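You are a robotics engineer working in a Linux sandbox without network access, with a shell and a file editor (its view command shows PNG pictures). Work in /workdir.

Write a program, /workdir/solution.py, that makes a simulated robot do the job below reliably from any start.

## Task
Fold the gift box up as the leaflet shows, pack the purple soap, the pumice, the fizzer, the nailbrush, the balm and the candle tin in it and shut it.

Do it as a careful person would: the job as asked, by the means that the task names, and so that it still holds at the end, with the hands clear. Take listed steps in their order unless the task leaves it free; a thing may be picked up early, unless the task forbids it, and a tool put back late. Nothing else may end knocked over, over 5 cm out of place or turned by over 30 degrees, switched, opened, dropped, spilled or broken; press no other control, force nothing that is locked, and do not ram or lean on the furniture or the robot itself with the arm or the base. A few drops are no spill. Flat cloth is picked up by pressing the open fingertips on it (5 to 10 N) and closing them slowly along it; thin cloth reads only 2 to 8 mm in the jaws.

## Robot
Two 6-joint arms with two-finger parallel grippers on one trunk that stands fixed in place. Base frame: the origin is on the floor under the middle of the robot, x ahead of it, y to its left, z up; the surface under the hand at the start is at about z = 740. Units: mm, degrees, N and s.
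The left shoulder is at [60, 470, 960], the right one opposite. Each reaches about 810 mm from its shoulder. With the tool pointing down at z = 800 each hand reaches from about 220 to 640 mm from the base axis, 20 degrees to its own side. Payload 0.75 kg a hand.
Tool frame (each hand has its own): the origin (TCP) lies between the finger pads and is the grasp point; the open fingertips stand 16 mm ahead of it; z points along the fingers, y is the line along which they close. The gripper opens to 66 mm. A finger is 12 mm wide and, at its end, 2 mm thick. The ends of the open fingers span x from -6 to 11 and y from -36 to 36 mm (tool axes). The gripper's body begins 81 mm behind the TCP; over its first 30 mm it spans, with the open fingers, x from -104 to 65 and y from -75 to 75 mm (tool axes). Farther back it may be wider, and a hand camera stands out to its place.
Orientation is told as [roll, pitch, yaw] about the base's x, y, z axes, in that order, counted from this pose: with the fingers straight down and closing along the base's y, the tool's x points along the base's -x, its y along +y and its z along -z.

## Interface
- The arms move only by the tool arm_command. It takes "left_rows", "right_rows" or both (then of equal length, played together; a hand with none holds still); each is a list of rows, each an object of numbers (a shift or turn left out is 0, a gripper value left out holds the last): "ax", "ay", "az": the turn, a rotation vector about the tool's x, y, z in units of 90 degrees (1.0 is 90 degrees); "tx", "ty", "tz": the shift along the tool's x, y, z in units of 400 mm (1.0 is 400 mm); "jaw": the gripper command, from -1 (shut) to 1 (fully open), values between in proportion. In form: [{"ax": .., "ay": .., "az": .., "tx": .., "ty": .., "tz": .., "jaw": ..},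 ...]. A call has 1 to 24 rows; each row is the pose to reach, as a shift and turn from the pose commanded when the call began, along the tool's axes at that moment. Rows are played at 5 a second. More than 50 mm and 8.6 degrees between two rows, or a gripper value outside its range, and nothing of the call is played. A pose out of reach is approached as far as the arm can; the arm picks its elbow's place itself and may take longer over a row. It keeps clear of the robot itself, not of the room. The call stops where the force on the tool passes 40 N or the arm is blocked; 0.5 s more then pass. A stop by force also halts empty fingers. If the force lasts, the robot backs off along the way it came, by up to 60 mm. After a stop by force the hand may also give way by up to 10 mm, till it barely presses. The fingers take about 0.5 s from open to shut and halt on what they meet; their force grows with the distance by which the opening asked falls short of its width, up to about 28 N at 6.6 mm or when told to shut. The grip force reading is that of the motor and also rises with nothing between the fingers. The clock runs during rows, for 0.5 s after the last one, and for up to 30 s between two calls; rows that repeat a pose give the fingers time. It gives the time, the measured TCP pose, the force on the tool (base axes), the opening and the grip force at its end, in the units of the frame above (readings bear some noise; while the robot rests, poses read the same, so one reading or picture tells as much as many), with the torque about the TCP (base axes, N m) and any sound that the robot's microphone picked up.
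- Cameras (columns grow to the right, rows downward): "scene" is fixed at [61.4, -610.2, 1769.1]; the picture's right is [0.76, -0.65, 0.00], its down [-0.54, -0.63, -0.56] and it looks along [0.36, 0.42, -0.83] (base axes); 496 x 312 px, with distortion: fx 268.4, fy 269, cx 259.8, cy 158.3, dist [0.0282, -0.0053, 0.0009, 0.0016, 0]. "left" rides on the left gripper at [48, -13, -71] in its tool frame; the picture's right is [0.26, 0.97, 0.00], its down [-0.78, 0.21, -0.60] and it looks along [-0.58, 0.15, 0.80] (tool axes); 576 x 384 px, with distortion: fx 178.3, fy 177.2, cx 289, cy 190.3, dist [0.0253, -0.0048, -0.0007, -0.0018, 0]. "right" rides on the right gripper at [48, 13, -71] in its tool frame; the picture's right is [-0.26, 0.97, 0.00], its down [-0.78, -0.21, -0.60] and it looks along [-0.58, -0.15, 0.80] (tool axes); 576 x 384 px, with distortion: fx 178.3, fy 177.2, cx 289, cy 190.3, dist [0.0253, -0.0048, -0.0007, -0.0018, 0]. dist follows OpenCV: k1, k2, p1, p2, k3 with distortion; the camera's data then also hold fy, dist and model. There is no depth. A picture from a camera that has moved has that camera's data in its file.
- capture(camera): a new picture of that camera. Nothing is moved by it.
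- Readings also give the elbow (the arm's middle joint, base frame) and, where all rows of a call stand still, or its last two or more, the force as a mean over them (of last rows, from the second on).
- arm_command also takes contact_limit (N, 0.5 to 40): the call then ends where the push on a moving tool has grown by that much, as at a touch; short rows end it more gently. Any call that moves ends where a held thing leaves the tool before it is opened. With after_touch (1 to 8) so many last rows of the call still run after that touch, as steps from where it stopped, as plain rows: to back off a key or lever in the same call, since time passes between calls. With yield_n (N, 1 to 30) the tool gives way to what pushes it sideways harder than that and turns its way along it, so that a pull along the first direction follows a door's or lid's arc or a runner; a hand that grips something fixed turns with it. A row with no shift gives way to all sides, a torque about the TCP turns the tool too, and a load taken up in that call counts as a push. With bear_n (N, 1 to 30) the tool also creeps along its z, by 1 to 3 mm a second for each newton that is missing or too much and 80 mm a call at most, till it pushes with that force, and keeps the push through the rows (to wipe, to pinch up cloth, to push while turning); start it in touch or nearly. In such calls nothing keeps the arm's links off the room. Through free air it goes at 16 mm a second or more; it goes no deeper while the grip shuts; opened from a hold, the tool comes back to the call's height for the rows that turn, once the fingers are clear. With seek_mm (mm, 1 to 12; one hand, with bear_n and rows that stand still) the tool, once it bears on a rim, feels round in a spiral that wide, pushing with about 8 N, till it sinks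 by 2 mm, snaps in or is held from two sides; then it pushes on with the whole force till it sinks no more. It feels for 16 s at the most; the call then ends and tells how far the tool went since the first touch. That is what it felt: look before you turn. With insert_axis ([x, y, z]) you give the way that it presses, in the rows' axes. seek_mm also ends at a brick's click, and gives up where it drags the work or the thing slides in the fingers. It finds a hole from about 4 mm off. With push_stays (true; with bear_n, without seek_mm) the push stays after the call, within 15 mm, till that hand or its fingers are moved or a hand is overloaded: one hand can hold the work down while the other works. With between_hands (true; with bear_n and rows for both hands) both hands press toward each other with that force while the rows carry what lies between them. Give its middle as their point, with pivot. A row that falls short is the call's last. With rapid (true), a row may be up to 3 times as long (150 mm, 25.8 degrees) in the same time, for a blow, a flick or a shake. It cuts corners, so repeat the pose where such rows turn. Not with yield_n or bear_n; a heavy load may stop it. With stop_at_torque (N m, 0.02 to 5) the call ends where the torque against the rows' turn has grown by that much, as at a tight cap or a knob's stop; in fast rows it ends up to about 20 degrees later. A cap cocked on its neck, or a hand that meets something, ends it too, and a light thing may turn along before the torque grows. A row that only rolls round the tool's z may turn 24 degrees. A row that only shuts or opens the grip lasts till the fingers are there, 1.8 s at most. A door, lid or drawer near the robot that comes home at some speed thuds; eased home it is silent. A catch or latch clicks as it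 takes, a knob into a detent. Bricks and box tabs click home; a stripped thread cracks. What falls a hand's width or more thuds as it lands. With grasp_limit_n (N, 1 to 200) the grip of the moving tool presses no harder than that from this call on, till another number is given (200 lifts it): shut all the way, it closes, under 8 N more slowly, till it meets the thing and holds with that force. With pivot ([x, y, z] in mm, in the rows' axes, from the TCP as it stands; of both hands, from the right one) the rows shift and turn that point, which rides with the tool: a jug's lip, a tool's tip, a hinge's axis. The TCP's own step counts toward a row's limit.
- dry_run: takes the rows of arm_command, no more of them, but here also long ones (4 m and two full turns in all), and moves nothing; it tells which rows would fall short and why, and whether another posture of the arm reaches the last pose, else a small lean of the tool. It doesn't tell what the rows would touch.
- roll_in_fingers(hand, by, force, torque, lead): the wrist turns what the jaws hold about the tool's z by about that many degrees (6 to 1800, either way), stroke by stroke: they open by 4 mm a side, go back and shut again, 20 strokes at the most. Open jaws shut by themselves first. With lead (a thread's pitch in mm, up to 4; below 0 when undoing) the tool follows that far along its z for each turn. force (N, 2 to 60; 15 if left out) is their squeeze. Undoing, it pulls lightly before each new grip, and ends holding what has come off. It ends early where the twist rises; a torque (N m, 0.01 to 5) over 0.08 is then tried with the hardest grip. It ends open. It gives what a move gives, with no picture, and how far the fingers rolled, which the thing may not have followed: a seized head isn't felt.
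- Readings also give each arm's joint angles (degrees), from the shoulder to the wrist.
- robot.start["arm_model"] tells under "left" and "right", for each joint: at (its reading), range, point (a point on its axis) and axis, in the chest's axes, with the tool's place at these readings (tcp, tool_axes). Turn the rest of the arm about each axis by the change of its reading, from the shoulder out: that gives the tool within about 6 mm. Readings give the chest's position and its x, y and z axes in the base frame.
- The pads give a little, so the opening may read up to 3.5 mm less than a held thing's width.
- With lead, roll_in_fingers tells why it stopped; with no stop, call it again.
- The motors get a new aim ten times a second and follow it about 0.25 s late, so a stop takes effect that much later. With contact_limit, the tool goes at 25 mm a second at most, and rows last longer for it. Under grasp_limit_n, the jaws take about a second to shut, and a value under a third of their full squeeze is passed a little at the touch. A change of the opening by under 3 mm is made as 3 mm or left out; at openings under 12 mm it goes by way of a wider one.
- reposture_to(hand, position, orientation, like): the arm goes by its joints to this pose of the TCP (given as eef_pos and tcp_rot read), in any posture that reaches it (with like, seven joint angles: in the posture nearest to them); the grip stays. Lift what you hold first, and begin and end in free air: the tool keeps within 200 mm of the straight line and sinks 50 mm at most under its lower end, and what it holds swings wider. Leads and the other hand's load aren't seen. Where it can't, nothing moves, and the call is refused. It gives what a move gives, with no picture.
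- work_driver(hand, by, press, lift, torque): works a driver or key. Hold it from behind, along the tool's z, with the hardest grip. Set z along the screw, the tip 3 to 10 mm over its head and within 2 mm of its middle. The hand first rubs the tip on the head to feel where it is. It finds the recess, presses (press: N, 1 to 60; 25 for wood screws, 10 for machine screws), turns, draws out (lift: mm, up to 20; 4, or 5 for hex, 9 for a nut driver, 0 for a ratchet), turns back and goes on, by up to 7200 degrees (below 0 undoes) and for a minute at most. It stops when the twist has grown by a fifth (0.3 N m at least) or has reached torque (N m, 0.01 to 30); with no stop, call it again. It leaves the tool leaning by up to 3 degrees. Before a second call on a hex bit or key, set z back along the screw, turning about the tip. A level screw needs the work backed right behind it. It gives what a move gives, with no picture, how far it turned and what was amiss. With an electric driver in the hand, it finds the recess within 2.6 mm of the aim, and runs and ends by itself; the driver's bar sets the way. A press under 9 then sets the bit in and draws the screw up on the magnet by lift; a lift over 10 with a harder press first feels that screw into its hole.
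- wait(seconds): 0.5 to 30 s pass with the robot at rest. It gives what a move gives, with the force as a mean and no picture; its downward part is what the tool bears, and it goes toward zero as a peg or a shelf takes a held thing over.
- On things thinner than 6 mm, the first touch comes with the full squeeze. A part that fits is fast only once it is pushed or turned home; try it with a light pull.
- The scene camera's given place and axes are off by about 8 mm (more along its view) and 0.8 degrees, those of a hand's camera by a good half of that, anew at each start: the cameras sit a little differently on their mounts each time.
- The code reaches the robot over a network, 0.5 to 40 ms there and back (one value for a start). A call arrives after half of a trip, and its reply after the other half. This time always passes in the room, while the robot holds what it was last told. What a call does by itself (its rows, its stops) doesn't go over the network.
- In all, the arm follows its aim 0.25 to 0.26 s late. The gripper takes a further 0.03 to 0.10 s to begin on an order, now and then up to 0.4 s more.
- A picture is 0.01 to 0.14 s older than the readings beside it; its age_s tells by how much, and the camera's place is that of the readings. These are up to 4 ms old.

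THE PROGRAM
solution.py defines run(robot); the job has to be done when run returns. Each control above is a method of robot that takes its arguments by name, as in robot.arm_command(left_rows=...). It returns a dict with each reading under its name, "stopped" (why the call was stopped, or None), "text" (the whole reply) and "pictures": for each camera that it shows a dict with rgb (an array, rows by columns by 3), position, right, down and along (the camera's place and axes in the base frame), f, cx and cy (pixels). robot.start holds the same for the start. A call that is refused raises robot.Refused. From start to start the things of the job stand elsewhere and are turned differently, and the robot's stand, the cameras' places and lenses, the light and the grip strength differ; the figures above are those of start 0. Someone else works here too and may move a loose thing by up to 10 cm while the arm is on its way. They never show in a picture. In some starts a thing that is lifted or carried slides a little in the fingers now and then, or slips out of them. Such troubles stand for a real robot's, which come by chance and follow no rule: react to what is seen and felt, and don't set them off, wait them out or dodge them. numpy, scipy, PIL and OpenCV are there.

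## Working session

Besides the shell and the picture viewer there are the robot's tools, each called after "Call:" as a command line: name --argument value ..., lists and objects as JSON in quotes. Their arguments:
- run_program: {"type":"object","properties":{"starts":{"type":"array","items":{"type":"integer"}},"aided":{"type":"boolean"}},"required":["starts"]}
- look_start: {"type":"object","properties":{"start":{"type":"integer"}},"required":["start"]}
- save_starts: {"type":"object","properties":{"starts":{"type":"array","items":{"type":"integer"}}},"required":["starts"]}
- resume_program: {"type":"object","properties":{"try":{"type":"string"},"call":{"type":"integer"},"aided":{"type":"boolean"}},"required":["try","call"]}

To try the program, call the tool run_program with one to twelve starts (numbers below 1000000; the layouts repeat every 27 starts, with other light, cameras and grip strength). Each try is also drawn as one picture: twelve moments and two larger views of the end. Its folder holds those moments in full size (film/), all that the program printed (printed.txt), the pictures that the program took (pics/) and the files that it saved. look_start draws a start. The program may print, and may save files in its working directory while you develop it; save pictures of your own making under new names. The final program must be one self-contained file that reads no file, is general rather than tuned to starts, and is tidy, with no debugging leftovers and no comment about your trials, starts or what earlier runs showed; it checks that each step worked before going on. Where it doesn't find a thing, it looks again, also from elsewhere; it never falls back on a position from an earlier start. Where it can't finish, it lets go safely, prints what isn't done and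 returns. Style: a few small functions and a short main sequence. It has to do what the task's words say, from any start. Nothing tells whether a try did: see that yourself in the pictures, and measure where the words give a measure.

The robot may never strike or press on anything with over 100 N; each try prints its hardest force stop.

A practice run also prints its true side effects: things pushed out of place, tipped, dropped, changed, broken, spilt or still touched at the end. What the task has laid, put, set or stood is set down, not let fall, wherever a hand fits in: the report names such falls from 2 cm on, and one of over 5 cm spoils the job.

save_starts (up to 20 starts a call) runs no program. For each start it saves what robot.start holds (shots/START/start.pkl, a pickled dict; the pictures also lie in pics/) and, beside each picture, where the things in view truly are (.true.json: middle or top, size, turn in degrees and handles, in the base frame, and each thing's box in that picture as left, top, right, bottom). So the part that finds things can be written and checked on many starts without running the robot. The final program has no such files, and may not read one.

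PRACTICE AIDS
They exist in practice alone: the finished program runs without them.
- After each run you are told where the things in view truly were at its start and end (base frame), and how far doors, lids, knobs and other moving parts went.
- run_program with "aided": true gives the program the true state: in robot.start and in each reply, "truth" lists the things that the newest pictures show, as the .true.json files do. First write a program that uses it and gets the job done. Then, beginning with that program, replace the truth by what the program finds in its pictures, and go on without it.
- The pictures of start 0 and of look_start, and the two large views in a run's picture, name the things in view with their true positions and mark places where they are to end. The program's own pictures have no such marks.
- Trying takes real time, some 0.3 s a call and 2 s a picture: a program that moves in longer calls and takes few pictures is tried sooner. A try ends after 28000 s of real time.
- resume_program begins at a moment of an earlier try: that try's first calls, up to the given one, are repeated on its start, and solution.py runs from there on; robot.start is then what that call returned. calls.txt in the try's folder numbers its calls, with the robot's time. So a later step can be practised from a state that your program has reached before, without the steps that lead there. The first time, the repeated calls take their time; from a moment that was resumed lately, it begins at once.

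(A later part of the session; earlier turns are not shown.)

```bash
cd /workdir; grep -n "^==" runs/100_start440/log.txt; awk '/== shut the lid/,0' runs/100_start440/log.txt | cut -c1-260 | head -70
```

```text
 715 1207 == shut the lid | box (406,1,-11) front=86 rim=91 inner=92 back=27 flap=80 s+=88 w+=86 be+=90 fe+=79 s-=90 w-=90 be-=86 fe-=76
 715 1207 score ((14,left),(15,right))
 721 1216 fit check #142 r ok (93, 5) err(-3,-2,0) fe+=79~1.6/90 fe-=76~1.9/90
 725 1221 peek seated #143 (409,4,-11) fe-=90 s-=89 front=90 rim=89 inner=92 be-=83 fe+=90 s+=89 | right p[-69. -90.  54.] e[-2.1 -2.6 -1.8] L[  2.4   4.4 -24.3] w0.0
 726 1224 left gap 16 room 30 30
 733 1237 fit check #144 r BAD (35, 27) err(-2,-1,0) back=28~1.4/28? lid=1~2.4/-1 fe+=79~1.6/90 fe-=76~1.9/90
 737 1247 peek 140 #145 (408,3,-11) fe-=90 front=91 rim=89 inner=92 lid=46 w+=87 flap=80 fe+=90 | right p[ -5. -85.  55.] e[-2.8 -0.1  0. ] L[  0.9   1.4 -14.1] w0.0
 740 1250 peek 161 #146 (403,-26,-11) tilt7 fe-=90 front=89 rim=88 inner=92 lid=70 w+=88 flap=80 fe+=90 | right p[ -5. -79.  77.] e[-2.7  0.2 -2.6] L[1.2 0.6 1.9] w0.0
 742 1252 peek flap in #147 (424,-1,-13) tilt6 fe-=90 front=90 rim=88 inner=92 lid=72 w+=88 flap=81 fe+=90 | right p[ -6. -80.  73.] e[ 10.4 -13.6  -9.2] L[0.8 8.6 1.2] w0.0
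 744 1255 peek 173 #148 (428,-1,-13) fe-=91 front=91 rim=88 inner=92 lid=71 w+=88 flap=84 fe+=91 | right p[ -6. -85.  55.] e[ 14.5 -17.6  -9.6] L[ 5.3 18.2 -2.6] w0.0
 744 1255 lid short by 18.2
 750 1262 fit review #149 l BAD BAFFLED (19, 34) err(26,148,1) tilt54 front=86~2.3/68 rim=91~5.9/56 inner=92~6.4/61 back=28~9.1/28? lid=1~9.3/54? flap=80~2.5/75 fe+=79~2.6/88 fe-=76~2.8/88 R10:0 45:0 72:0 90:0
 750 1262 fit review #150 r BAD BAFFLED (9, 36) err(26,148,1) tilt54 front=86~2.3/68 rim=91~5.9/56 inner=92~6.4/61 back=28~9.1/28? lid=1~9.3/54? flap=80~2.5/75 fe+=79~2.6/88 fe-=76~2.8/88 R10:0 45:0 72:0 90:0
 754 1273 fit review #151 l BAD (3, 27) err(22,167,-18) front=86~2.3/51 rim=91~5.9/52 inner=92~6.4/62 back=28~9.1/28? lid=1~9.3/36? flap=80~2.5/75 fe+=79~2.6/88 s-=90~2.1/86 fe-=76~2.8/88 R10:0 45:0 72:0 90:0
 755 1273 fit review #152 r BAD BAFFLED (5, 38) err(22,167,-18) front=86~2.3/51 rim=91~5.9/52 inner=92~6.4/62 back=28~9.1/28? lid=1~9.3/36? flap=80~2.5/75 fe+=79~2.6/88 s-=90~2.1/86 fe-=76~2.8/88 R10:0 45:0 72:0 90:0
 758 1278 fit review #153 l BAD (0, 1) err(22,167,-18) front=86~2.3/51 rim=91~5.9/52 inner=92~6.4/62 back=28~9.1/28? lid=1~9.3/36? fe+=79~2.6/88 s-=90~2.1/86 be-=86~2.5/82 fe-=76~2.8/88 R10:0 45:0 72:0 90:0
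 759 1278 fit review #154 r BAD (0, 1) err(22,167,-18) front=86~2.3/51 rim=91~5.9/52 inner=92~6.4/62 back=28~9.1/28? lid=1~9.3/36? fe+=79~2.6/88 s-=90~2.1/86 be-=86~2.5/82 fe-=76~2.8/88 R10:0 45:0 72:0 90:0
 759 1278 fit <genexpr> #154 r BAD (0, 1) err(22,167,-18) front=86~2.3/51 rim=91~5.9/52 inner=92~6.4/62 back=28~9.1/28? lid=1~9.3/36? fe+=79~2.6/88 s-=90~2.1/86 be-=86~2.5/82 fe-=76~2.8/88 R10:0 45:0 72:0 90:0 0:0
 759 1278 fit <genexpr> #153 l BAD (3, 1) err(22,167,-18) front=86~2.3/51 rim=91~5.9/52 inner=92~6.4/62 back=28~9.1/28? lid=1~9.3/36? fe+=79~2.6/88 s-=90~2.1/86 be-=86~2.5/82 fe-=76~2.8/88 R10:0 45:0 72:0 90:0 0:0
 759 1278 fit <genexpr> #152 r BAD BAFFLED (11, 36) err(22,167,-18) front=86~2.3/51 rim=91~5.9/52 inner=92~6.4/62 back=28~9.1/28? lid=1~9.3/36? flap=80~2.6/75 fe+=79~2.6/88 s-=90~2.1/86 fe-=76~2.8/88 R10:0 45:0 72:0 90:0 0:0
 759 1278 fit <genexpr> #151 l BAD (13, 18) err(22,167,-18) front=86~2.3/51 rim=91~5.9/52 inner=92~6.4/62 back=28~9.1/28? lid=1~9.3/36? flap=80~2.6/75 fe+=79~2.6/88 s-=90~2.1/86 fe-=76~2.8/88 R10:0 45:0 72:0 90:0 0:0
 759 1278 fit <genexpr> #150 r BAD BAFFLED (14, 43) err(26,148,1) tilt54 front=86~2.3/68 rim=91~5.9/56 inner=92~6.4/61 back=28~9.1/28? lid=1~9.3/54? flap=80~2.6/75 fe+=79~2.6/88 fe-=76~2.8/88 R10:0 45:0 72:0 90:0 0:0
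 759 1278 fit <genexpr> #149 l BAD BAFFLED (17, 40) err(26,148,1) tilt54 front=86~2.3/68 rim=91~5.9/56 inner=92~6.4/61 back=28~9.1/28? lid=1~9.3/54? flap=80~2.6/75 fe+=79~2.6/88 fe-=76~2.8/88 R10:0 45:0 72:0 90:0 0:0
 759 1278 fit <genexpr> #154 r BAD BAFFLED (0, 39) err(-54,-255,-135) front=86~2.4/51 rim=91~5.9/52 inner=92~6.4/62 back=28~9.1/28? lid=1~9.3/36? fe+=79~2.6/88 s-=90~2.2/86 be-=86~2.5/82 fe-=76~2.8/88 R10:0 45:0 72:0 90:0 0:0
 759 1278 fit <genexpr> #153 l BAD (0, 1) err(-54,-255,-135) front=86~2.4/51 rim=91~5.9/52 inner=92~6.4/62 back=28~9.1/28? lid=1~9.3/36? fe+=79~2.6/88 s-=90~2.2/86 be-=86~2.5/82 fe-=76~2.8/88 R10:0 45:0 72:0 90:0 0:0
 759 1278 fit <genexpr> #152 r BAD (0, 8) err(-54,-255,-135) front=86~2.4/51 rim=91~5.9/52 inner=92~6.4/62 back=28~9.1/28? lid=1~9.3/36? flap=80~2.6/75 fe+=79~2.6/88 s-=90~2.2/86 fe-=76~2.8/88 R10:0 45:0 72:0 90:0 0:0
 759 1278 fit <genexpr> #151 l BAD (0, 20) err(-54,-255,-135) front=86~2.4/51 rim=91~5.9/52 inner=92~6.4/62 back=28~9.1/28? lid=1~9.3/36? flap=80~2.6/75 fe+=79~2.6/88 s-=90~2.2/86 fe-=76~2.8/88 R10:0 45:0 72:0 90:0 0:0
 759 1278 fit <genexpr> #150 r BAD (0, 1) err(-50,-274,-116) tilt54 front=86~2.4/68 rim=91~5.9/56 inner=92~6.4/61 back=28~9.1/28? lid=1~9.3/54? flap=80~2.6/75 fe+=79~2.6/88 fe-=76~2.8/88 R10:0 45:0 72:0 90:0 0:0
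 759 1278 fit <genexpr> #149 l BAD (2, 18) err(-50,-274,-116) tilt54 front=86~2.4/68 rim=91~5.9/56 inner=92~6.4/61 back=28~9.1/28? lid=1~9.3/54? flap=80~2.6/75 fe+=79~2.6/88 fe-=76~2.8/88 R10:0 45:0 72:0 90:0 0:0
 759 1278 Traceback (most recent call last):
  File "<string>", line 107, in run
  File "/workdir/src/h_main.py", line 151, in shut_box
    work_on_box(job, "shut the lid", "packing", lambda: angle["back"] + angle["lid"] > 175, act)
    ~~~~~~~~~~~^^^^^^^^^^^^^^^^^^^^^^^^^^^^^^^^^^^^^^^^^^^^^^^^^^^^^^^^^^^^^^^^^^^^^^^^^^^^^^^^^
  File "/workdir/src/h_main.py", line 48, in work_on_box
    job.review()
    ~~~~~~~~~~^^
  File "/workdir/src/e_look.py", line 106, in review
    self.locate_box(pictures[::-1], [self.box.place])
    ~~~~~~~~~~~~~~~^^^^^^^^^^^^^^^^^^^^^^^^^^^^^^^^^^
  File "/workdir/src/e_look.py", line 74, in locate_box
    raise Trouble("the box is not to be seen")
<run_path>.Trouble: the box is not to be seen
```

```bash
cd /workdir; cat src/g_pack.py; cat src/h_main.py
```

```text
# ---------------------------------------------------------------- moving the things

# In the box: a thing's place across it, and the heading along which the fingers hold it there.
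# The first three share one half of the box, the last three the other.
SLOTS = {"pumice": (43, 0), "purple soap": (-7, 0), "balm": (-52, 90), "nailbrush": (3, 0), "candle tin": (-43, 90), "fizzer": (46, 90)}


def width_of(name):
    return np.ptp(ITEMS[name].outline[:, 1])


def outline_in_box(job, name):
    return tf(inv(job.box.place) @ job.items[name], ITEMS[name].outline)


def is_within(job, name):
    return name in job.items and abs(outline_in_box(job, name).mean(0)[:2]).max() < 85


def is_packed(job, name):
    """Whether a thing was laid in the box, not dropped, and leaves room for the wings and the flap."""
    return name in job.laid and (abs(outline_in_box(job, name)[:, :2] - [0, 4]) < [80, 83]).all()


def raised_card(box):
    """Points along the edges of the panels that stand up."""
    points = np.concatenate([tf(box.panel(name), OUTLINE[1][OUTLINE[0] == k]) for k, name in enumerate(NAMES)])
    return points[points[:, 2] > TABLE + 20]


def clash(job, name):
    """A measure of how much the box or the other things are in the way of a hand that takes a thing and sets out for a pose."""
    tops = [tf(place, ITEMS[other].outline * share + [0, 0, ITEMS[other].height])
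            for other, place in job.items.items() if other != name for share in (1, 0.5)]
    tree, hand = cKDTree(np.concatenate([raised_card(job.box), *tops])), hand_points(min(OPEN, width_of(name) + 12))

    def measure(grip, goal):
        poses = [raised(grip, 15 * k) for k in range(3)] + [between(raised(grip, 45), goal, f) for f in np.linspace(0, 0.75, 6)]
        return 2 * np.isfinite(tree.query([tf(T, hand) for T in poses], distance_upper_bound=10)[0]).sum()

    return measure


def gripping_item(place, way, floor=0):
    """The hand astride a thing, turned, tilted and leaning so, with its lowest fingertip on the floor."""
    turn, tilt, lean = way
    height = floor + OPEN / 2 * np.sin(np.radians(abs(lean))) + 5 * np.sin(np.radians(abs(tilt)))
    return tool_at(place[:3, 3] + [0, 0, height], straddling(heading(place[:3, 0]) + turn, lean, tilt))


def item_ways(name, tilts=(0,), leans=(0,), skews=(0,)):
    turns = [(turn, 0) for turn in range(0, 360, 30)] if is_round(ITEMS[name]) else [(90 * flip + s, s) for flip in FLIPS for s in skews]
    return [((turn, tilt, lean), 0.4 * abs(tilt) + 0.16 * lean ** 2 + abs(skew)) for turn, skew in turns for tilt in tilts for lean in leans]


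def eyeing(grip):
    """The pose over a grip from which the thing is in view."""
    return raised(grip @ pose(p=(0, 0, -70)), 45)


def take(job, side, name, way, floor=0):
    """Come over a thing, look at it again, grip it and lift it."""
    rig, arm, before = job.rig, job.rig.arms[side], job.items[name]
    job.laid.discard(name)
    rig.travel(jaw={side: min(OPEN, width_of(name) + (12 if floor else 24))}, **{side: eyeing(gripping_item(before, way))})
    if not job.spot(name, [Picture(rig, side)], 0.42) or np.linalg.norm((job.items[name] - before)[:2, 3]) > 25:
        raise Trouble("the %s does not lie where it did" % name)
    turn = wrapped(heading(job.items[name][:3, 0]) - heading(before[:3, 0]), 180) * (not is_round(ITEMS[name]))
    grip = gripping_item(on_table(*job.items[name][:2, 3], heading(before[:3, 0]) + turn), way, floor)
    rig.follow(side, [raised(grip, 40), raised(grip, 30)], 30)
    rig.follow(side, [raised(grip, 10)])
    if arm.lag() > 5:
        raise Trouble("a finger came down on the %s" % name)
    level, held = rig.land(side, grip, fingertip(), 0), raised(grip, 6 - abs(way[2]) / 2.2)
    rig.follow(side, [raised(held, level)] * 2)
    rig.follow(side, [raised(held, level)] * 4, jaw=[0], limit=22)
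    note("take", name, side, way, "level %.1f w %.1f" % (level, arm.width))
    must_hold(arm, name)
    outline = tf(job.items[name], ITEMS[name].outline) + [0, 0, floor]
    arm.load = tf(inv(held), np.r_[outline, outline + [0, 0, ITEMS[name].height]])
    rig.follow(side, [raised(grip, 45)], 15)
    must_hold(arm, name)


def must_hold(arm, name):
    if not 15 < arm.width < width_of(name) + 8:
        raise Trouble("the %s is not held well" % name)


def set_down(job, side, name, grip, place):
    """Lower the thing into its place and let go."""
    must_hold(job.rig.arms[side], name)
    job.rig.follow(side, [raised(grip, 36)], 20)
    must_hold(job.rig.arms[side], name)
    job.rig.put_down(side)
    job.items[name] = place
    job.rig.follow(side, [eyeing(grip)], 30)


def card_gap(box, point):
    """How far a point is from the folded box, or from the flat blank wherever it may yet be taken."""
    if box.angle["front"] > 45:
        return np.linalg.norm((raised_card(box) - point)[:, :2], axis=1).min() - 20
    places = [between(box.place, home(box, "sides"), f) for f in np.linspace(0, 1, 6)] + [home(box, key) for key in HOMES]
    return min(np.linalg.norm((tf(place, OUTLINE[1]) - point)[:, :2], axis=1).min() for place in places)


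def is_handy(job, point):
    """Whether a thing there is out of the box's way and can be taken from straight above."""
    reach = min(np.linalg.norm((point - shoulder(side))[:2]) for side in SIGN)
    return point[0] > 265 and reach < 565 and job.rig.gap(point[None])[0] > 95 and card_gap(job.box, point) > 80


def drag(job, name):
    """Press the fingertips on a thing that no grip gets at, and draw it toward where the hands have room."""
    rig, top = job.rig, job.items[name][:3, 3] + [0, 0, ITEMS[name].height]
    goal = top + 70 * unit([430, 450 * np.sign(top[1]), top[2]] - top)

    def stroke(side, tilt, swing, roll):
        turn = rz(heading(top - shoulder(side)) + swing)
        return [tool_at(point, turn @ ry(-a) @ DOWN @ rz(roll)) for point, a in ((top, tilt), (goal, 0.55 * tilt))]

    side, (start, end) = choose(rig, lambda side: [
        ([raised(path[0], 90), *path], 0.3 * abs(way[0]), 0, 8, path)
        for way in itertools.product(range(-24, 57, 4), (-20, 0, 20), range(0, 360, 45)) for path in [stroke(side, *way)]])
    rig.travel(jaw={side: 0}, **{side: raised(start, 90)})
    rig.follow(side, [raised(start, 25)], 25)
    level = rig.land(side, start, fingertip(), 7)
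    peek(job, side, "on top %.1f" % level)
    rig.follow(side, [(raised(end, level), down(7))], 8)
    let_go(job, side)
    job.seek(name)


def park(job, name):
    """Put a thing down on bare table toward the end where it lies, as far from the others as can be."""
    rig, place = job.rig, job.items[name]
    others = cKDTree([p[:3, 3] for other, p in job.items.items() if other != name])
    row = [np.array([x, y * np.sign(place[1, 3]), TABLE]) for x in range(280, 621, 20) for y in (490, 510)]
    spots = [(min(others.query(p)[0], 130) - 0.02 * np.linalg.norm(p - place[:3, 3]), p) for p in row
             if is_handy(job, p) and others.query(p)[0] > 75 and rig.table.is_bare(p + [0, 40 * np.sign(p[1]), 0])]
    spots = sorted(spots, key=lambda s: -s[0])[:8:2]

    def options(side):
        for (merit, spot), (way, cost) in itertools.product(spots, ways):
            turn = heading(spot - shoulder(side)) - heading(place[:3, 3] - shoulder(side))
            target = on_table(*spot[:2], heading(place[:3, 0]) + turn)
            grip, end = gripping_item(place, way), gripping_item(target, way)
            past_lid = [pose(p=(0, spot[1] - place[1, 3], 45)) @ grip] if job.box.angle["back"] > 10 else []
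            path = past_lid + [raised(end, 45)]
            if rig.arms[side].reaches(grip):
                poses = [eyeing(grip), grip, raised(grip, 70), *past_lid, end, raised(end, 70)]
                yield poses, cost - 0.5 * merit + brushing(grip, path[0]), OPEN, 24, (way, path, target)

    ways, brushing = item_ways(name, range(-40, 41, 10), (-23, -17, -9, 0, 9, 17, 23), (-24, -12, 0, 12, 24)), clash(job, name)
    try:
        side, (way, path, target) = choose(rig, options)
    except NoRoom:
        return drag(job, name)
    take(job, side, name, way)
    rig.follow(side, path, 25)
    set_down(job, side, name, gripping_item(target, way), target)


def slot(job, name):
    """A thing's place in the box; those on the lid's side of the table go to the back."""
    if not job.halves:
        first, second = np.split(np.array([outline_in_box(job, other)[:, 1].mean() for other in SLOTS]), 2)
        job.halves = dict(zip(SLOTS, np.repeat([44, -35] if first.sum() > second.sum() else [-35, 44], 3)))
    return job.box.place @ pose(rz(SLOTS[name][1] + 90), (SLOTS[name][0], job.halves[name], 0))


def pack(job, name):
    """Carry a thing low, round the raised lid, into its place in the box."""
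    rig, box, place = job.rig, job.box, job.items[name]
    (u, v), within, brushing = outline_in_box(job, name).mean(0)[:2], is_within(job, name), clash(job, name)
    if not (within or is_handy(job, place[:3, 3])):
        park(job, name)
        job.expect(["back"], [0], [14])
        return job.review()
    near = -148 * np.sign(box.place[0, 0])
    lane = [(0.75 * near, 420, 60), (near, 320, 74), (near, 200, 78), (0.87 * near, 90, 78)]
    corners = [] if within else lane if v > 100 else [(np.clip(u, -50, 50), -160, 72)]

    def route(flip, turn):
        """Above the table, above the walls, and on the floor of the box."""
        R = ry(-13 * (v > 100)) @ straddling(box.yaw() + 90 - 90 * flip)
        end = gripping_item(slot(job, name), (turn, 0, 0), CARD)
        return [tool_at(box.point(*corner), R) for corner in corners] + [raised(end, 70), end]

    def options(side):
        grips = [(gripping_item(place, way), way) for way, _ in item_ways(name)]
        return [([eyeing(grip), grip, *path, eyeing(path[-1])],
                 0.05 * np.linalg.norm(untwist(inv(grip) @ path[0])[3:]) + brushing(grip, path[0]), width_of(name), 60, (way, flip, turn))
                for flip in FLIPS for turn in (90, 270) for path in [route(flip, turn)] for grip, way in grips
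                if np.linalg.norm(untwist(inv(path[0]) @ path[-1])[3:]) < 100]

    side, (way, flip, turn) = choose(rig, options)
    take(job, side, name, way, CARD * within)
    rig.follow(side, [raised(rig.arms[side].goal(), 28 * within)] + route(flip, turn)[:-1], 25)
    job.belief.loosen(3, {})
    job.belief.fit(Picture(rig, side))
    set_down(job, side, name, route(flip, turn)[-1], slot(job, name))
    job.laid.add(name)
    picture = Picture(rig, side)
    job.belief.loosen(3, {})
    job.belief.fit(picture)
    job.spot(name, [picture])
    rig.follow(side, [raised(T, 40) for T in route(flip, turn)[-3::-1]], 40)

# ---------------------------------------------------------------- the job

# Where the hands have room for each kind of work, for a blank whose lid lies to the left.
HOMES = {"sides": (395, -70, 0), "back ears": (365, 25, 0), "front ears": (365, -25, 0), "front": (398, -45, 0),
         "lid": (398, 10, 0), "packing": (402, 6, -9)}


def home(box, key):
    x, y, yaw = HOMES[key]
    return on_table(x, y, yaw) if box.place[0, 0] > 0 else on_table(x, -y, 180 - yaw)


def is_home(box, key, limits):
    """Whether the box is within these limits of a home: across, along and in its turn."""
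    return (abs(untwist(inv(box.place) @ home(box, key))[[0, 1, 5]]) < limits).all()


def attempt(job, act):
    """Try a step; gives the trouble that ended it, if any, with the hands freed."""
    try:
        act()
    except Trouble as trouble:
        note("no room" if isinstance(trouble, NoRoom) else "TROUBLE", trouble)
        if not isinstance(trouble, NoRoom):
            print("Mishap:", trouble)
        job.rig.free()
        return trouble


def make_room(job, place):
    """Move the box, with whatever lies in it, to one of its homes."""
    move = carry if max(map(job.box.angle.get, SIDES)) > PRISED else slide
    contents = {name: inv(job.box.place) @ job.items[name] for name in job.items if is_within(job, name)}
    attempt(job, lambda: move(job, home(job.box, place)))
    job.review()
    job.items.update({name: job.box.place @ spot for name, spot in contents.items()})


def work_on_box(job, what, place, done, act):
    """Do a step until it shows as done; where the hands lack room, the box is moved."""
    job.wary = True
    for _ in range(7):
        if done():
            return
        mark(job, what)
        trouble = attempt(job, act)
        job.review()
        if isinstance(trouble, NoRoom):
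            make_room(job, place)
    if not done():
        raise Trouble("could not " + what)


def work_on_item(job, what, name, done, act):
    """Move a thing until it shows where it belongs; after a mishap it is looked for anew."""
    job.wary = True
    if name not in job.items:
        job.seek(name)
    for _ in range(7):
        if done():
            return
        mark(job, what + " " + name)
        trouble = attempt(job, lambda: act(job, name))
        if isinstance(trouble, NoRoom) and act is pack:
            make_room(job, "packing")
        elif trouble:
            job.seek(name)
    if not done():
        raise Trouble("could not %s the %s" % (what, name))


def bend(job, name, place, goal, press=0):
    """Prise a panel up, fold it and iron its crease, as far as it takes to make it stay at the goal."""
    angle = job.box.angle

    def act():
        if angle[name] < PRISED:
            lever(job, name)
        elif angle[name] < 65:
            fold(job, name)
        else:
            iron(job, name, 158, press)

    work_on_box(job, "fold up the " + name, place, lambda: angle[name] >= goal, act)


def clear_table(job):
    for name in sorted(ITEMS, key=lambda name: -job.items[name][0, 3] if name in job.items else 0):
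        work_on_item(job, "put aside", name, lambda: is_handy(job, job.items[name][:3, 3]), park)


def fold_sides(job):
    box = job.box
    work_on_box(job, "prise up a side", "sides", lambda: max(map(box.angle.get, SIDES)) > PRISED, lambda: lever(job, *SIDES))
    if max(map(box.angle.get, SIDES)) < 65:
        work_on_box(job, "straighten the blank", "sides", lambda: is_home(box, "sides", (20, 40, 8)), lambda: carry(job, home(box, "sides")))
    for goal, name in itertools.product((PRISED, 82), SIDES):
        bend(job, name, "sides", goal, 11)


def fold_front(job):
    angle = job.box.angle

    def act():
        if angle["front"] < 18:
            bend(job, "inner", "front", PRISED)
        roll_front(job)

    bend(job, "inner", "front", PRISED)
    for end in ("back", "front"):
        for name in (end + " ear+", end + " ear-"):
            work_on_box(job, "fold in the " + name, end + " ears", lambda: angle[name] > 75, lambda: fold_ear(job, name))
    work_on_box(job, "roll the front wall", "front", lambda: job.rig.clicks >= 2, act)


def fold_lid(job):
    angle = job.box.angle
    handle = min(WINGS, key=lambda name: job.box.crease(name)[0, 3])

    def act():
        if angle["back"] < 12:
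            bend(job, handle, "lid", PRISED)
        raise_back(job, handle)

    work_on_box(job, "raise the back wall", "lid", lambda: angle["back"] + angle["lid"] > 24, act)
    for name in WINGS:
        work_on_box(job, "fold in the " + name, "lid", lambda: angle[name] >= 85, lambda: fold_wing(job, name))
    work_on_box(job, "fold in the flap", "lid", lambda: angle["flap"] >= 65, lambda: fold_flap(job))


def pack_things(job):
    for _ in range(3):
        if not is_home(job.box, "packing", (14, 18, 5)):
            make_room(job, "packing")
    for name in SLOTS:
        trouble = attempt(job, lambda: work_on_item(job, "pack", name, lambda: is_packed(job, name), pack))
        if trouble and not is_within(job, name):
            raise trouble


def shut_box(job):
    angle = job.box.angle

    def act():
        if 10 < angle["back"] + angle["lid"] < 60 and attempt(job, lambda: seat_tabs(job)):
            job.review()
        move = shut_lid if angle["back"] + angle["lid"] > 10 else fold_lid
        move(job)

    work_on_box(job, "shut the lid", "packing", lambda: angle["back"] + angle["lid"] > 175, act)


STEPS = [Job.survey, clear_table, fold_sides, fold_front, fold_lid, pack_things, shut_box]


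def run(robot):
    job = Job(robot)
    for k, step in enumerate(STEPS):
        if all(attempt(job, lambda: step(job)) for _ in range(2)):
            print("Not done:", ", ".join(left.__name__.replace("_", " ") for left in STEPS[k:]))
            break
    attempt(job, job.rig.travel)
```

```bash
cd /workdir; for d in runs/100_start4*; do echo $d; grep -E "== shut the lid" $d/log.txt | cut -c1-200 | head -2; awk '/== shut the lid/,0' $d/log.txt | grep -E "peek|gap|short" | cut -c1-150; done | head -120
```

```text
runs/100_start439
 716 1203 == shut the lid | box (413,1,-10) front=86 rim=90 inner=92 back=29 flap=80 s+=88 w+=86 be+=89 fe+=80 s-=88 w-=89 be-=89 fe-=89
 725 1215 peek seated #148 (425,-1,-10) s-=89 be-=88 fe-=90 inner=91 rim=89 front=90 fe+=90 s+=89 | left p[-78. -83.  52.] e[-1.7  2.3 -4.4] L[  1.2  
 726 1217 left gap 16 room 30 30
 736 1241 peek 140 #150 (425,0,-10) lid=46 flap=81 fe-=90 w+=86 inner=91 rim=88 front=90 fe+=90 | right p[-14. -84.  55.] e[-2.4  0.4  0.5] L[  1.    
 739 1244 peek 161 #151 (425,0,-10) lid=68 flap=81 fe-=90 w+=87 inner=91 rim=88 front=89 fe+=90 | right p[ -12. -109.   80.] e[-0.9 -0.6 -0.4] L[ 1.1 
 741 1247 peek flap in #152 (425,0,-10) lid=68 flap=115 fe-=90 w+=87 inner=91 rim=88 front=89 fe+=90 | right p[ -9. -70.  82.] e[ 2.2 -3.5 -0.4] L[ 4.
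 743 1249 peek 173 #153 (426,0,-10) w-=89 lid=82 flap=129 fe-=90 w+=88 inner=91 rim=88 front=89 fe+=90 | right p[ -8. -69.  64.] e[ 3.9 -2.8 -0.8] L[-
 743 1249 lid short by 3.4
 748 1255 peek pressed #154 (425,1,-10) w-=89 lid=94 flap=86 fe-=90 w+=88 inner=91 rim=88 front=89 fe+=90 | right p[ -13. -126.   76.] e[-1.2  0.3  0.
 748 1255 lid short by -8.4
runs/100_start440
 715 1207 == shut the lid | box (406,1,-11) front=86 rim=91 inner=92 back=27 flap=80 s+=88 w+=86 be+=90 fe+=79 s-=90 w-=90 be-=86 fe-=76
 725 1221 peek seated #143 (409,4,-11) fe-=90 s-=89 front=90 rim=89 inner=92 be-=83 fe+=90 s+=89 | right p[-69. -90.  54.] e[-2.1 -2.6 -1.8] L[  2.4  
 726 1224 left gap 16 room 30 30
 737 1247 peek 140 #145 (408,3,-11) fe-=90 front=91 rim=89 inner=92 lid=46 w+=87 flap=80 fe+=90 | right p[ -5. -85.  55.] e[-2.8 -0.1  0. ] L[  0.9   
 740 1250 peek 161 #146 (403,-26,-11) tilt7 fe-=90 front=89 rim=88 inner=92 lid=70 w+=88 flap=80 fe+=90 | right p[ -5. -79.  77.] e[-2.7  0.2 -2.6] L[
 742 1252 peek flap in #147 (424,-1,-13) tilt6 fe-=90 front=90 rim=88 inner=92 lid=72 w+=88 flap=81 fe+=90 | right p[ -6. -80.  73.] e[ 10.4 -13.6  -9
 744 1255 peek 173 #148 (428,-1,-13) fe-=91 front=91 rim=88 inner=92 lid=71 w+=88 flap=84 fe+=91 | right p[ -6. -85.  55.] e[ 14.5 -17.6  -9.6] L[ 5.3
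 744 1255 lid short by 18.2
runs/100_start441
 719 1250 == shut the lid | box (398,-7,-171) front=89 rim=93 inner=92 back=30 flap=80 s+=90 w+=89 be+=88 fe+=87 s-=89 w-=86 be-=90 fe-=82
 727 1262 peek seated #143 (404,-7,-171) fe+=90 front=90 rim=89 inner=91 fe-=90 s+=89 s-=89 be+=83 | left p[ 68. -81.  54.] e[ 0.7 -2.5 -2.2] L[ -2.1 
 728 1265 right gap 16 room 30 30
 738 1288 peek 140 #145 (404,-7,-171) w-=86 lid=46 flap=80 fe+=91 front=90 rim=88 inner=91 fe-=91 w+=89 | left p[  6. -76.  54.] e[ 2.8  1.  -0.9] L[ 
 741 1292 peek 161 #146 (403,-7,-171) w-=87 lid=67 flap=80 fe+=90 front=89 rim=88 inner=91 fe-=90 | left p[   3. -101.   80.] e[0.3 0.3 0.3] L[-0.9  1
 743 1294 peek flap in #147 (404,-7,-171) w-=87 lid=68 flap=120 fe+=90 front=89 rim=88 inner=91 fe-=90 | left p[  1. -62.  81.] e[-3.2 -3.3 -0.6] L[ 0
 745 1296 peek 173 #148 (404,-7,-171) w-=88 lid=80 flap=133 fe+=90 front=89 rim=88 inner=91 fe-=90 | left p[  2. -62.  62.] e[-2.4 -3.2 -2.7] L[-1.1  
 745 1296 lid short by 3.8
 750 1303 peek pressed #149 (404,-7,-171) w-=88 lid=93 flap=87 fe+=90 front=89 rim=88 inner=91 fe-=90 w+=89 | left p[   4. -119.   77.] e[ 0.7 -0.9  1
 750 1303 lid short by -7.4
runs/100_start442
 712 1218 == shut the lid | box (409,0,-9) front=86 rim=91 inner=92 back=29 flap=81 s+=88 w+=86 be+=90 fe+=90 s-=91 w-=90 be-=88 fe-=89
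 721 1232 peek seated #139 (415,-1,-10) s-=89 fe-=90 be-=83 inner=94 rim=87 front=90 fe+=90 s+=89 | left p[-70. -83.  53.] e[-0.3  1.9 -3. ] L[  1.3  
 722 1234 left gap 16 room 30 30
 732 1258 peek 140 #141 (415,0,-10) lid=47 flap=81 w+=87 fe-=90 inner=93 rim=86 front=91 fe+=90 | right p[ -7. -83.  55.] e[-0.  -0.1 -0.4] L[  0.8   
 735 1262 peek 161 #142 (415,0,-10) lid=68 flap=81 w-=89 fe-=90 inner=93 rim=86 front=89 fe+=90 | right p[  -7. -106.   80.] e[-0.5  0.4  0. ] L[ 0.6 
 737 1264 peek flap in #143 (415,0,-10) lid=68 flap=115 w-=89 fe-=90 inner=93 rim=86 front=89 fe+=90 | right p[ -4. -67.  81.] e[ 2.6 -2.3 -1.4] L[0.1
 739 1266 peek 173 #144 (416,1,-10) lid=83 flap=122 w-=89 fe-=90 inner=93 rim=86 front=89 fe+=90 | right p[ -6. -68.  63.] e[ 2.  -2.3 -2.1] L[-1.4 -0
 739 1266 lid short by 4.3
 744 1273 peek pressed #145 (415,1,-10) lid=94 w-=89 w+=88 fe-=90 inner=93 rim=86 front=90 fe+=90 | right p[  -7. -125.   75.] e[-0.7 -0.6  0.1] L[ 3.
 744 1273 lid short by -7.6
runs/100_start443
 705 1238 == shut the lid | box (408,4,-10) front=86 rim=92 inner=92 back=28 flap=80 s+=89 w+=87 be+=90 fe+=79 s-=89 w-=89 be-=87 fe-=79
 715 1252 peek seated #145 (404,0,-11) be-=83 fe-=90 front=90 rim=86 s-=89 inner=94 fe+=90 s+=89 | right p[-61. -83.  54.] e[-0.  -3.2 -1.8] L[  1.2  
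 716 1255 left gap 16 room 30 30
 727 1279 peek 140 #147 (404,0,-11) lid=46 fe-=91 front=90 rim=86 w+=87 flap=80 inner=93 fe+=91 | right p[  2. -76.  53.] e[-2.3  0.8 -1.6] L[  0.6   
 730 1282 peek 161 #148 (404,0,-11) lid=68 fe-=90 front=89 rim=86 w+=87 flap=80 inner=93 fe+=90 | right p[   3. -101.   79.] e[-1.6  0.1 -0.9] L[-1.2 
 732 1284 peek flap in #149 (404,0,-11) lid=68 fe-=90 front=89 rim=86 w+=87 flap=120 inner=93 fe+=90 | right p[  6. -62.  82.] e[ 2.6 -3.5  0.2] L[ 2.
 734 1287 peek 173 #150 (405,0,-11) lid=81 fe-=90 front=89 rim=86 w+=88 flap=132 inner=93 fe+=90 | right p[  5. -63.  62.] e[ 2.1 -3.9 -3.2] L[0.7 3. 
 734 1287 lid short by 3.9
 739 1293 peek pressed #151 (405,0,-11) lid=93 fe-=90 w-=89 front=90 rim=86 w+=88 flap=87 inner=93 fe+=90 | right p[   3. -118.   76.] e[-1.3  0.2  1.
 739 1293 lid short by -7.0
runs/100_start444
 694 1191 == shut the lid | box (405,-3,-9) front=88 rim=91 inner=92 back=29 flap=80 s+=88 w+=84 be+=89 fe+=82 s-=91 w-=91 be-=87 fe-=89
 704 1205 peek seated #136 (407,-2,-9) rim=90 inner=91 front=90 be-=84 fe+=90 fe-=90 s+=89 s-=89 | left p[-68. -84.  53.] e[-1.8  2.1 -2.8] L[  3.   -
 705 1207 left gap 16 room 30 30
 715 1231 peek 140 #138 (407,-1,-9) lid=47 flap=80 rim=88 inner=91 front=91 fe+=90 fe-=90 w+=86 | right p[ -5. -86.  55.] e[-1.3 -0.3 -0.1] L[  1.2   
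 718 1234 peek 161 #139 (407,-1,-9) lid=68 flap=80 rim=88 inner=91 front=89 fe+=90 fe-=90 w+=87 | right p[  -5. -109.   81.] e[-1.1  0.1  1.1] L[ 1.8 
 720 1237 peek flap in #140 (407,-1,-9) lid=69 flap=112 rim=88 inner=91 front=89 fe+=90 fe-=90 w+=87 | right p[ -1. -71.  82.] e[ 2.2 -3.3 -0.2] L[ 3.
 722 1239 peek 173 #141 (407,0,-9) lid=84 flap=118 rim=88 inner=91 front=89 fe+=90 fe-=90 w+=88 | right p[ -0. -71.  64.] e[ 2.9 -3.  -1. ] L[ 2.3  5.
 722 1239 lid short by 3.0
 727 1245 peek pressed #142 (407,0,-9) lid=94 w-=90 flap=86 rim=88 inner=91 front=89 fe+=90 fe-=90 | right p[  -5. -129.   76.] e[-1.1 -1.5  0.5] L[ 2
 727 1245 lid short by -8.1
runs/100_start445
 734 1249 == shut the lid | box (405,-0,-11) front=88 rim=91 inner=92 back=28 flap=80 s+=88 w+=85 be+=90 fe+=81 s-=91 w-=91 be-=89 fe-=79
 743 1261 peek seated #141 (405,4,-10) be-=84 s-=89 inner=90 rim=91 fe-=90 front=90 fe+=90 s+=89 | left p[-65. -88.  54.] e[-0.2  2.  -2.3] L[  0.9  -
 744 1264 left gap 16 room 30 30
 754 1287 peek 140 #143 (405,5,-11) lid=46 w+=86 flap=80 inner=90 rim=89 fe-=90 front=91 fe+=90 | right p[ -1. -88.  55.] e[-1.  -1.  -0.2] L[  2.5   
 757 1290 peek 161 #144 (405,5,-11) lid=69 w+=88 flap=80 inner=90 rim=89 fe-=90 front=89 fe+=90 | right p[  -2. -111.   79.] e[-1.9 -0.1 -0.9] L[ 0.6 
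 759 1293 peek flap in #145 (405,5,-11) lid=69 w+=88 flap=115 inner=90 rim=89 fe-=90 front=89 fe+=90 | right p[  2. -73.  80.] e[ 1.7 -4.  -2. ] L[ 2.
 761 1295 peek 173 #146 (405,5,-11) lid=84 w+=88 flap=126 inner=90 rim=89 fe-=90 front=89 fe+=90 | right p[  1. -72.  62.] e[ 1.  -2.9 -2.7] L[ 2.4  6
 761 1295 lid short by 2.8
 766 1301 peek pressed #147 (405,6,-11) w-=89 lid=94 flap=86 inner=90 rim=89 fe-=90 front=89 fe+=90 | right p[  -1. -129.   75.] e[-1.2  0.2  0.2] L[ 
 766 1301 lid short by -7.3
runs/100_start446
 719 1240 == shut the lid | box (407,1,-10) front=85 rim=91 inner=92 back=28 lid=2 flap=79 s+=89 w+=85 be+=90 fe+=89 s-=90 w-=89 be-=89 fe-=89
 729 1254 peek seated #138 (402,-2,-10) s-=89 fe-=90 front=90 inner=89 rim=91 fe+=90 be-=88 s+=89 | left p[-59. -80.  54.] e[-2.1  2.1 -2.4] L[  2.9  
 730 1256 left gap 16 room 30 30
 740 1280 peek 140 #140 (402,-2,-10) lid=46 fe-=90 flap=80 w+=86 front=90 inner=89 rim=90 fe+=90 | right p[  4. -79.  54.] e[-2.3  1.2 -1.2] L[  0.9  
 743 1284 peek 161 #141 (401,-2,-10) lid=67 fe-=90 flap=80 w+=88 front=89 inner=89 rim=90 fe+=90 | right p[   6. -103.   79.] e[-1.2  0.7 -1.1] L[-1.2
 745 1286 peek flap in #142 (403,-3,-10) lid=67 fe-=90 flap=109 w+=88 front=89 inner=89 rim=90 fe+=90 | right p[  7. -68.  74.] e[ 2.  -7.1 -7.8] L[-0
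 747 1288 peek 173 #143 (404,-3,-9) lid=83 fe-=90 flap=130 w+=88 front=89 inner=89 rim=90 fe+=90 | right p[  5. -65.  63.] e[ 2.1 -3.4 -2.3] L[ 1.9  4
 747 1288 lid short by 3.6
 752 1295 peek pressed #144 (403,-3,-10) lid=93 w-=89 fe-=90 flap=86 w+=88 front=89 inner=89 rim=90 fe+=90 | right p[   5. -120.   75.] e[-0.1  0.5  0
 752 1295 lid short by -8.0
runs/100_start447
 694 1178 == shut the lid | box (418,-2,-9) front=86 rim=90 inner=92 back=28 flap=80 s+=88 w+=86 be+=90 fe+=90 s-=90 w-=90 be-=86 fe-=89
 705 1197 peek seated #139 (419,-3,-9) fe-=90 front=90 s-=89 rim=88 inner=93 fe+=90 be-=84 s+=89 | left p[-68. -84.  54.] e[-1.9  1.1 -1.8] L[  2.5  -
 706 1200 left gap 16 room 30 30
 717 1224 peek 140 #141 (419,-2,-10) fe-=91 front=90 rim=87 inner=92 fe+=90 lid=46 w+=87 flap=80 | right p[ -2. -81.  54.] e[-1.3 -0.2 -1.3] L[  0.1  
 720 1227 peek 161 #142 (419,-2,-10) fe-=90 front=89 rim=87 inner=92 fe+=90 lid=68 w+=87 flap=80 | right p[  -2. -105.   81.] e[-1.3 -0.4  1.2] L[ 1.4
 722 1230 peek flap in #143 (419,-2,-10) fe-=90 front=89 rim=87 inner=92 fe+=90 lid=68 w+=87 flap=120 | right p[  4. -67.  80.] e[ 4.1 -3.8 -1.7] L[-0
 724 1232 peek 173 #144 (420,-2,-10) fe-=90 front=89 rim=87 inner=92 fe+=90 lid=83 w+=88 flap=132 w-=89 | right p[  1. -67.  61.] e[ 2.7 -3.4 -4.3] L[
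 724 1232 lid short by 3.4
 729 1238 peek pressed #145 (419,-2,-10) fe-=90 front=89 rim=87 inner=92 fe+=90 lid=92 w+=88 flap=89 w-=89 | right p[  -1. -121.   74.] e[-1.   0.6 -1
 729 1238 lid short by -7.3
runs/100_start448
 698 1232 == shut the lid | box (409,-2,-9) front=88 rim=90 inner=92 back=29 flap=81 s+=88 w+=84 be+=90 fe+=82 s-=91 w-=91 be-=88 fe-=89
 707 1247 peek seated #136 (418,4,-8) rim=90 inner=91 front=90 fe-=90 fe+=90 s-=89 s+=89 be-=88 | left p[-79. -93.  55.] e[-3.8 -0.6 -0.6] L[  2.6  -2
 708 1250 left gap 16 room 30 30
 718 1274 peek 140 #138 (418,4,-9) rim=88 inner=91 front=90 fe-=90 fe+=90 flap=81 w+=86 lid=48 | right p[-15. -90.  53.] e[-3.  -0.3 -1.7] L[  2.    2
 721 1277 peek 161 #139 (418,5,-9) rim=88 inner=91 front=89 fe-=90 fe+=90 flap=81 w+=87 lid=68 | right p[ -13. -115.   80.] e[-1.7 -0.1  0.3] L[ 3.   
 723 1279 peek flap in #140 (418,5,-9) rim=88 inner=91 front=89 fe-=90 fe+=90 flap=114 w+=87 lid=68 | right p[ -9. -76.  82.] e[ 2.1 -2.6 -0.4] L[-0. 
 725 1282 peek 173 #141 (419,6,-8) rim=88 inner=91 front=89 fe-=90 fe+=90 flap=118 w+=88 lid=84 w-=89 | right p[-11. -77.  64.] e[ 2.7 -3.  -0.9] L[ 2
 725 1282 lid short by 4.3
 730 1288 peek pressed #142 (419,6,-8) rim=88 inner=91 front=89 fe-=90 fe+=90 s-=90 flap=87 lid=93 w-=89 | right p[ -15. -134.   75.] e[-0.9 -0.8 -0.3
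 730 1288 lid short by -7.6
runs/100_start449
 750 1292 == shut the lid | box (398,-4,-170) front=88 rim=91 inner=92 back=29 flap=79 s+=89 w+=89 be+=90 fe+=89 s-=88 w-=86 be-=90 fe-=82
 758 1304 peek seated #149 (397,-8,-170) be+=83 s+=89 fe+=90 inner=94 rim=86 front=90 fe-=90 s-=89 | right p[ 62. -88.  54.] e[ 0.8  1.3 -2. ] L[ -1.5
 759 1306 right gap 16 room 30 30
 769 1330 peek 140 #151 (397,-9,-170) lid=48 flap=79 w-=86 fe+=91 inner=93 rim=86 front=90 fe-=91 | left p[ -5. -90.  54.] e[-2.6 -1.  -1.3] L[  1.7  
 772 1334 peek 161 #152 (397,-9,-170) lid=70 flap=79 w-=87 fe+=90 inner=93 rim=86 front=90 fe-=90 | left p[  -1. -113.   79.] e[ 1.5 -0.1 -1.4] L[ 1. 
 774 1336 peek flap in #153 (397,-9,-170) lid=70 flap=108 w-=87 fe+=90 inner=93 rim=86 front=90 fe-=90 | left p[ -6. -73.  82.] e[-3.5 -2.8 -0.3] L[ 0
 776 1338 peek 173 #154 (398,-11,-170) lid=85 flap=109 w-=88 fe+=90 inner=93 rim=86 front=90 fe-=90 | left p[ -4. -75.  64.] e[-2.2 -2.3 -0.8] L[-1.  
 776 1338 lid short by 1.4
 781 1345 peek pressed #155 (397,-12,-170) lid=94 flap=86 w-=88 fe+=90 inner=94 rim=86 front=90 fe-=90 | left p[  -2. -132.   77.] e[1.8 0.9 2.1] L[-3
 781 1345 lid short by -7.6
runs/100_start450
```

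```bash
cd /workdir; sed -n '/^def seat_tabs/,$p' src/f_fold.py; ls runs/100_start440/film; awk '/== shut the lid/,0' runs/100_start440/log.txt | head -12 | cut -c1-320; sed -n '725,756p' runs/100_start440/calls.txt | cut -c1-200
```

```text
def seat_tabs(job):
    """Press the rim home once more: a back wall that is raised against its ears can lever the tabs up in their slots."""
    rig, box = job.rig, job.box
    side, way = choose(rig, lambda hand: rim_ways(job, hand))
    rig.travel(jaw={side: 0}, **{side: behind(box, rim_pressing(box, way), 50, 25)})
    job.check(side)
    T = rim_pressing(box, way)
    rig.follow(side, [raised(T, 20)], 25)
    rig.follow(side, bearing_down(T))
    rig.wait(1)
    peek(job, side, "seated")
    rig.follow(side, [raised(T, 20), behind(box, T, 90, 40)], 20)


def shutting(box, total, way):
    """The shut hand behind the lid, when back wall and lid together are folded so far."""
    swing, roll = way
    back = min(total, 90)
    along, under, lean = (np.interp(total, [17, 50, 90, 180], values) for values in (
        [302, 293, 282, 272], [16, 6, 3, 2], [60, 62, 48, 22]))
    point = tf(box.altered({"back": back, "lid": total - back}).panel("lid"), (0, along, -under))
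    return tool_at(point, rz(box.yaw() - 90 + swing) @ ry(-lean) @ DOWN @ rz(roll))


def shutting_ways(box, totals):
    return [([shutting(box, a, way) for a in totals], 0.2 * abs(way[0]), 0, 8, way)
            for way in itertools.product((-30, 0, 30), range(0, 360, 90))]


def floor_spots(job):
    """Where a hand may press the box's floor: well clear of the lid, or else between the things that lie there."""
    return [(x, -10 if job.laid else -28) for x in (-30, 0, 30)]


def bending(box, name, T, start, end):
    """The poses of a hand that holds a panel at T, while creases go from one set of angles to another."""
    grip = inv(box.panel(name)) @ T
    ends = [[{**box.angle, **stage}[crease] for crease in end] for stage in (start, end)]
    return [box.altered(zip(end, angles)).panel(name) @ grip for angles in np.linspace(*ends, 10)]


def wring(job, side, name, there, back, clearance):
    """Lead a pinched panel along one path, hold it there for the creases to set, and let go at the end of the other."""
    rig = job.rig
    rig.follow(side, there)
    rig.wait(4)
    peek(job, side, "wrung")
    must_pinch(job, side, name)
    rig.follow(side, back)
    rig.follow(side, back[-1:] * 3, jaw=[30])
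    rig.follow(side, [backed(back[-1], clearance)], 20)
    let_go(job, OTHER[side])


def toward_flap(box, name):
    """Which way along a wing's crease the flap lies."""
    return np.sign(box.crease(name)[:3, 1] @ box.panel("lid")[:3, 1])


def raise_back(job, wing):
    """Stand the back wall and the lid upright, with a wing for a handle, while the other hand holds the box down."""
    box = job.box
    far, rest = {"back": 88, "lid": -4, wing: 15}, {"back": 42, "lid": 0, wing: 55}
    ways = [(-28 * toward_flap(box, wing), tilt, flip, fold_ways(box, wing, [0])[0][3]) for tilt in (-35, -26, 26, 35) for flip in FLIPS]

    def path(way, start, end):
        return bending(box.altered({wing: 90}), wing, leaning(box, wing, 0, way), start, end)

    job.expect(["back", "lid", wing], [0, 0, 45], [18, 0, 42], [33, 0, 42])
    side, way = take_places(job, lambda hand: [
        ([astride(box, wing, way), *path(way, {}, far)[::3], backed(path(way, far, rest)[-1], 40)], 0, OPEN, 4, (astride(box, wing, way), way))
        for way in ways], floor_spots(job), gape(box, wing), 62, 16)
    note("raise", side, way)
    level = stand_up(job, side, wing, way)
    wring(job, side, wing, *[[raised(T, level) for T in path(way, *stages)] for stages in (({}, far), (far, rest))], 40)


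def fold_in(job, name, grips, far, rest):
    """Pinch a panel of the raised lid and overbend it, while the other hand holds the box down."""
    rig, box = job.rig, job.box
    side, grip = take_places(job, lambda hand: [
        ([backed(T, 120), *bending(box, name, T, {}, far)[::3], backed(bending(box, name, T, far, rest)[-1], 110)], cost, 44, 8, (T, grip))
        for grip, cost in grips for T in [pinching(box, name, *grip)]], floor_spots(job), 44, 62, 16, backed)
    T = pinching(box, name, *grip)
    note("fold in", name, side, grip, tf(inv(box.place) @ rig.arms[OTHER[side]].goal(), [fingertip(), (0, 0, -200)]).ravel().round())
    rig.follow(side, [backed(T, 35), T])
    rig.follow(side, [T], jaw=0)
    must_pinch(job, side, name)
    wring(job, side, name, bending(box, name, T, {}, far), bending(box, name, T, far, rest), 110)


def fold_wing(job, name):
    """Twist a wing round by its far corner."""
    end = toward_flap(job.box, name)
    grips = [((34, 38 * end, (90 - splay) * end, end), 30 - splay) for splay in (0, 8, 15, 22, 30)]
    job.expect([name, "back", "lid", "flap"], [48], [77], [88])
    fold_in(job, name, grips, {name: 160}, {name: 90})


def fold_flap(job):
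    """Take the flap by its edge and lean it far over the lid, between the wings."""
    grips = [((24, -25 * shift, 12 * shift, flip), 0) for shift in (-1, 0, 1) for flip in FLIPS]
    job.expect(["flap", "back", "lid"], [48], [77, 20, 3], [77])
    fold_in(job, "flap", grips, {"back": 22, "lid": 0, "flap": 142}, {"back": 36, "lid": 0, "flap": 80})


def fronting(box, way, y, z):
    """The shut hand that points at the box from in front of it."""
    return across(box, "front", (-91.5 - y, 0, z - CARD / 2), way[0], -55, *way[1:3], fingertip())


def shut_lid(job):
    """One hand pushes the lid over from behind; the other steadies the box, then bends the flap in behind the front wall."""
    rig, box = job.rig, job.box
    start = box.angle["back"] + box.angle["lid"]
    side, way, guide = choose_pair(
        rig, lambda hand: shutting_ways(box, (start, 90, 135, 168)),
        lambda hand: [([fronting(box, way, -84, 55), fronting(box, way, -72, 64)], awkward(way), 0, 15, way)
                      for way in itertools.product([0], TILTS, FLIPS)])
    helper, arm = OTHER[side], rig.arms[side]
    job.expect(["lid", "back"], [10, 50], [45, 55], [72, 85], [90, 90])
    rig.travel(jaw={side: 0, helper: 0}, **{side: behind(box, shutting(box, start, way)), helper: fronting(box, guide, -150, 120)})
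    job.check(helper)
    rig.follow(helper, [fronting(box, guide, -84, 80), fronting(box, guide, -84, 63), (fronting(box, guide, -84, 55), down(12))])
    rig.follow(side, [shutting(box, a, way) for a in np.linspace(start, 140, 10)], 18)
    peek(job, helper, "140")
    rig.follow(helper, [fronting(box, guide, -84, 58), fronting(box, guide, -108, 80)])
    rig.follow(side, [shutting(box, a, way) for a in (150, 161)])
    peek(job, helper, "161")
    rig.follow(helper, [fronting(box, guide, -66, 82)], 6)
    peek(job, helper, "flap in")
    rig.move(**{side: arm.line([shutting(box, 173, way)], 4), helper: rig.arms[helper].line([fronting(box, guide, -66, 65)], 2)})
    peek(job, helper, "173")
    note("lid short by %.1f" % arm.lag())
    rig.follow(helper, [fronting(box, guide, -125, 75)])
    if arm.lag() < 8:
        rig.follow(side, [shutting(box, 177, way)], 4)
    if arm.lag() < 8:
        rig.follow(side, [(shutting(box, 180, way), down(10))], 4)
        rig.wait(2)
        peek(job, helper, "pressed")
        note("lid short by %.1f" % arm.lag())
    rig.follow(side, [shutting(box, a, way) for a in (172, 160, 140)], 12)
    rig.follow(helper, [fronting(box, guide, -170, 120)], 25)
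00_0s.png
01_36s.png
02_80s.png
03_148s.png
04_213s.png
05_297s.png
06_418s.png
07_594s.png
08_775s.png
09_954s.png
10_1114s.png
11_1289s.png
 715 1207 == shut the lid | box (406,1,-11) front=86 rim=91 inner=92 back=27 flap=80 s+=88 w+=86 be+=90 fe+=79 s-=90 w-=90 be-=86 fe-=76
 715 1207 score ((14,left),(15,right))
 721 1216 fit check #142 r ok (93, 5) err(-3,-2,0) fe+=79~1.6/90 fe-=76~1.9/90
 725 1221 peek seated #143 (409,4,-11) fe-=90 s-=89 front=90 rim=89 inner=92 be-=83 fe+=90 s+=89 | right p[-69. -90.  54.] e[-2.1 -2.6 -1.8] L[  2.4   4.4 -24.3] w0.0
 726 1224 left gap 16 room 30 30
 733 1237 fit check #144 r BAD (35, 27) err(-2,-1,0) back=28~1.4/28? lid=1~2.4/-1 fe+=79~1.6/90 fe-=76~1.9/90
 737 1247 peek 140 #145 (408,3,-11) fe-=90 front=91 rim=89 inner=92 lid=46 w+=87 flap=80 fe+=90 | right p[ -5. -85.  55.] e[-2.8 -0.1  0. ] L[  0.9   1.4 -14.1] w0.0
 740 1250 peek 161 #146 (403,-26,-11) tilt7 fe-=90 front=89 rim=88 inner=92 lid=70 w+=88 flap=80 fe+=90 | right p[ -5. -79.  77.] e[-2.7  0.2 -2.6] L[1.2 0.6 1.9] w0.0
 742 1252 peek flap in #147 (424,-1,-13) tilt6 fe-=90 front=90 rim=88 inner=92 lid=72 w+=88 flap=81 fe+=90 | right p[ -6. -80.  73.] e[ 10.4 -13.6  -9.2] L[0.8 8.6 1.2] w0.0
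 744 1255 peek 173 #148 (428,-1,-13) fe-=91 front=91 rim=88 inner=92 lid=71 w+=88 flap=84 fe+=91 | right p[ -6. -85.  55.] e[ 14.5 -17.6  -9.6] L[ 5.3 18.2 -2.6] w0.0
 744 1255 lid short by 18.2
 750 1262 fit review #149 l BAD BAFFLED (19, 34) err(26,148,1) tilt54 front=86~2.3/68 rim=91~5.9/56 inner=92~6.4/61 back=28~9.1/28? lid=1~9.3/54? flap=80~2.5/75 fe+=79~2.6/88 fe-=76~2.8/88 R10:0 45:0 72:0 90:0
725 1220.7 s capture
726 1223.7 s arm_command
727 1225.2 s arm_command
728 1226.0 s reposture_to
729 1231.3 s arm_command
730 1232.8 s arm_command
731 1235.2 s arm_command
732 1237.0 s arm_command
733 1237.0 s capture
734 1240.0 s arm_command
735 1245.4 s arm_command
736 1246.9 s arm_command
737 1246.9 s capture
738 1248.7 s arm_command
739 1250.2 s arm_command
740 1250.2 s capture
741 1252.5 s arm_command
742 1252.5 s capture
743 1254.9 s arm_command
744 1254.9 s capture
745 1256.6 s arm_command
746 1258.9 s arm_command
747 1260.0 s arm_command
748 1261.5 s arm_command
749 1261.5 s capture
750 1261.5 s capture
751 1268.4 s arm_command
752 1272.0 s arm_command
753 1273.0 s wait
754 1273.0 s capture
755 1273.8 s capture
756 1277.5 s arm_command
```

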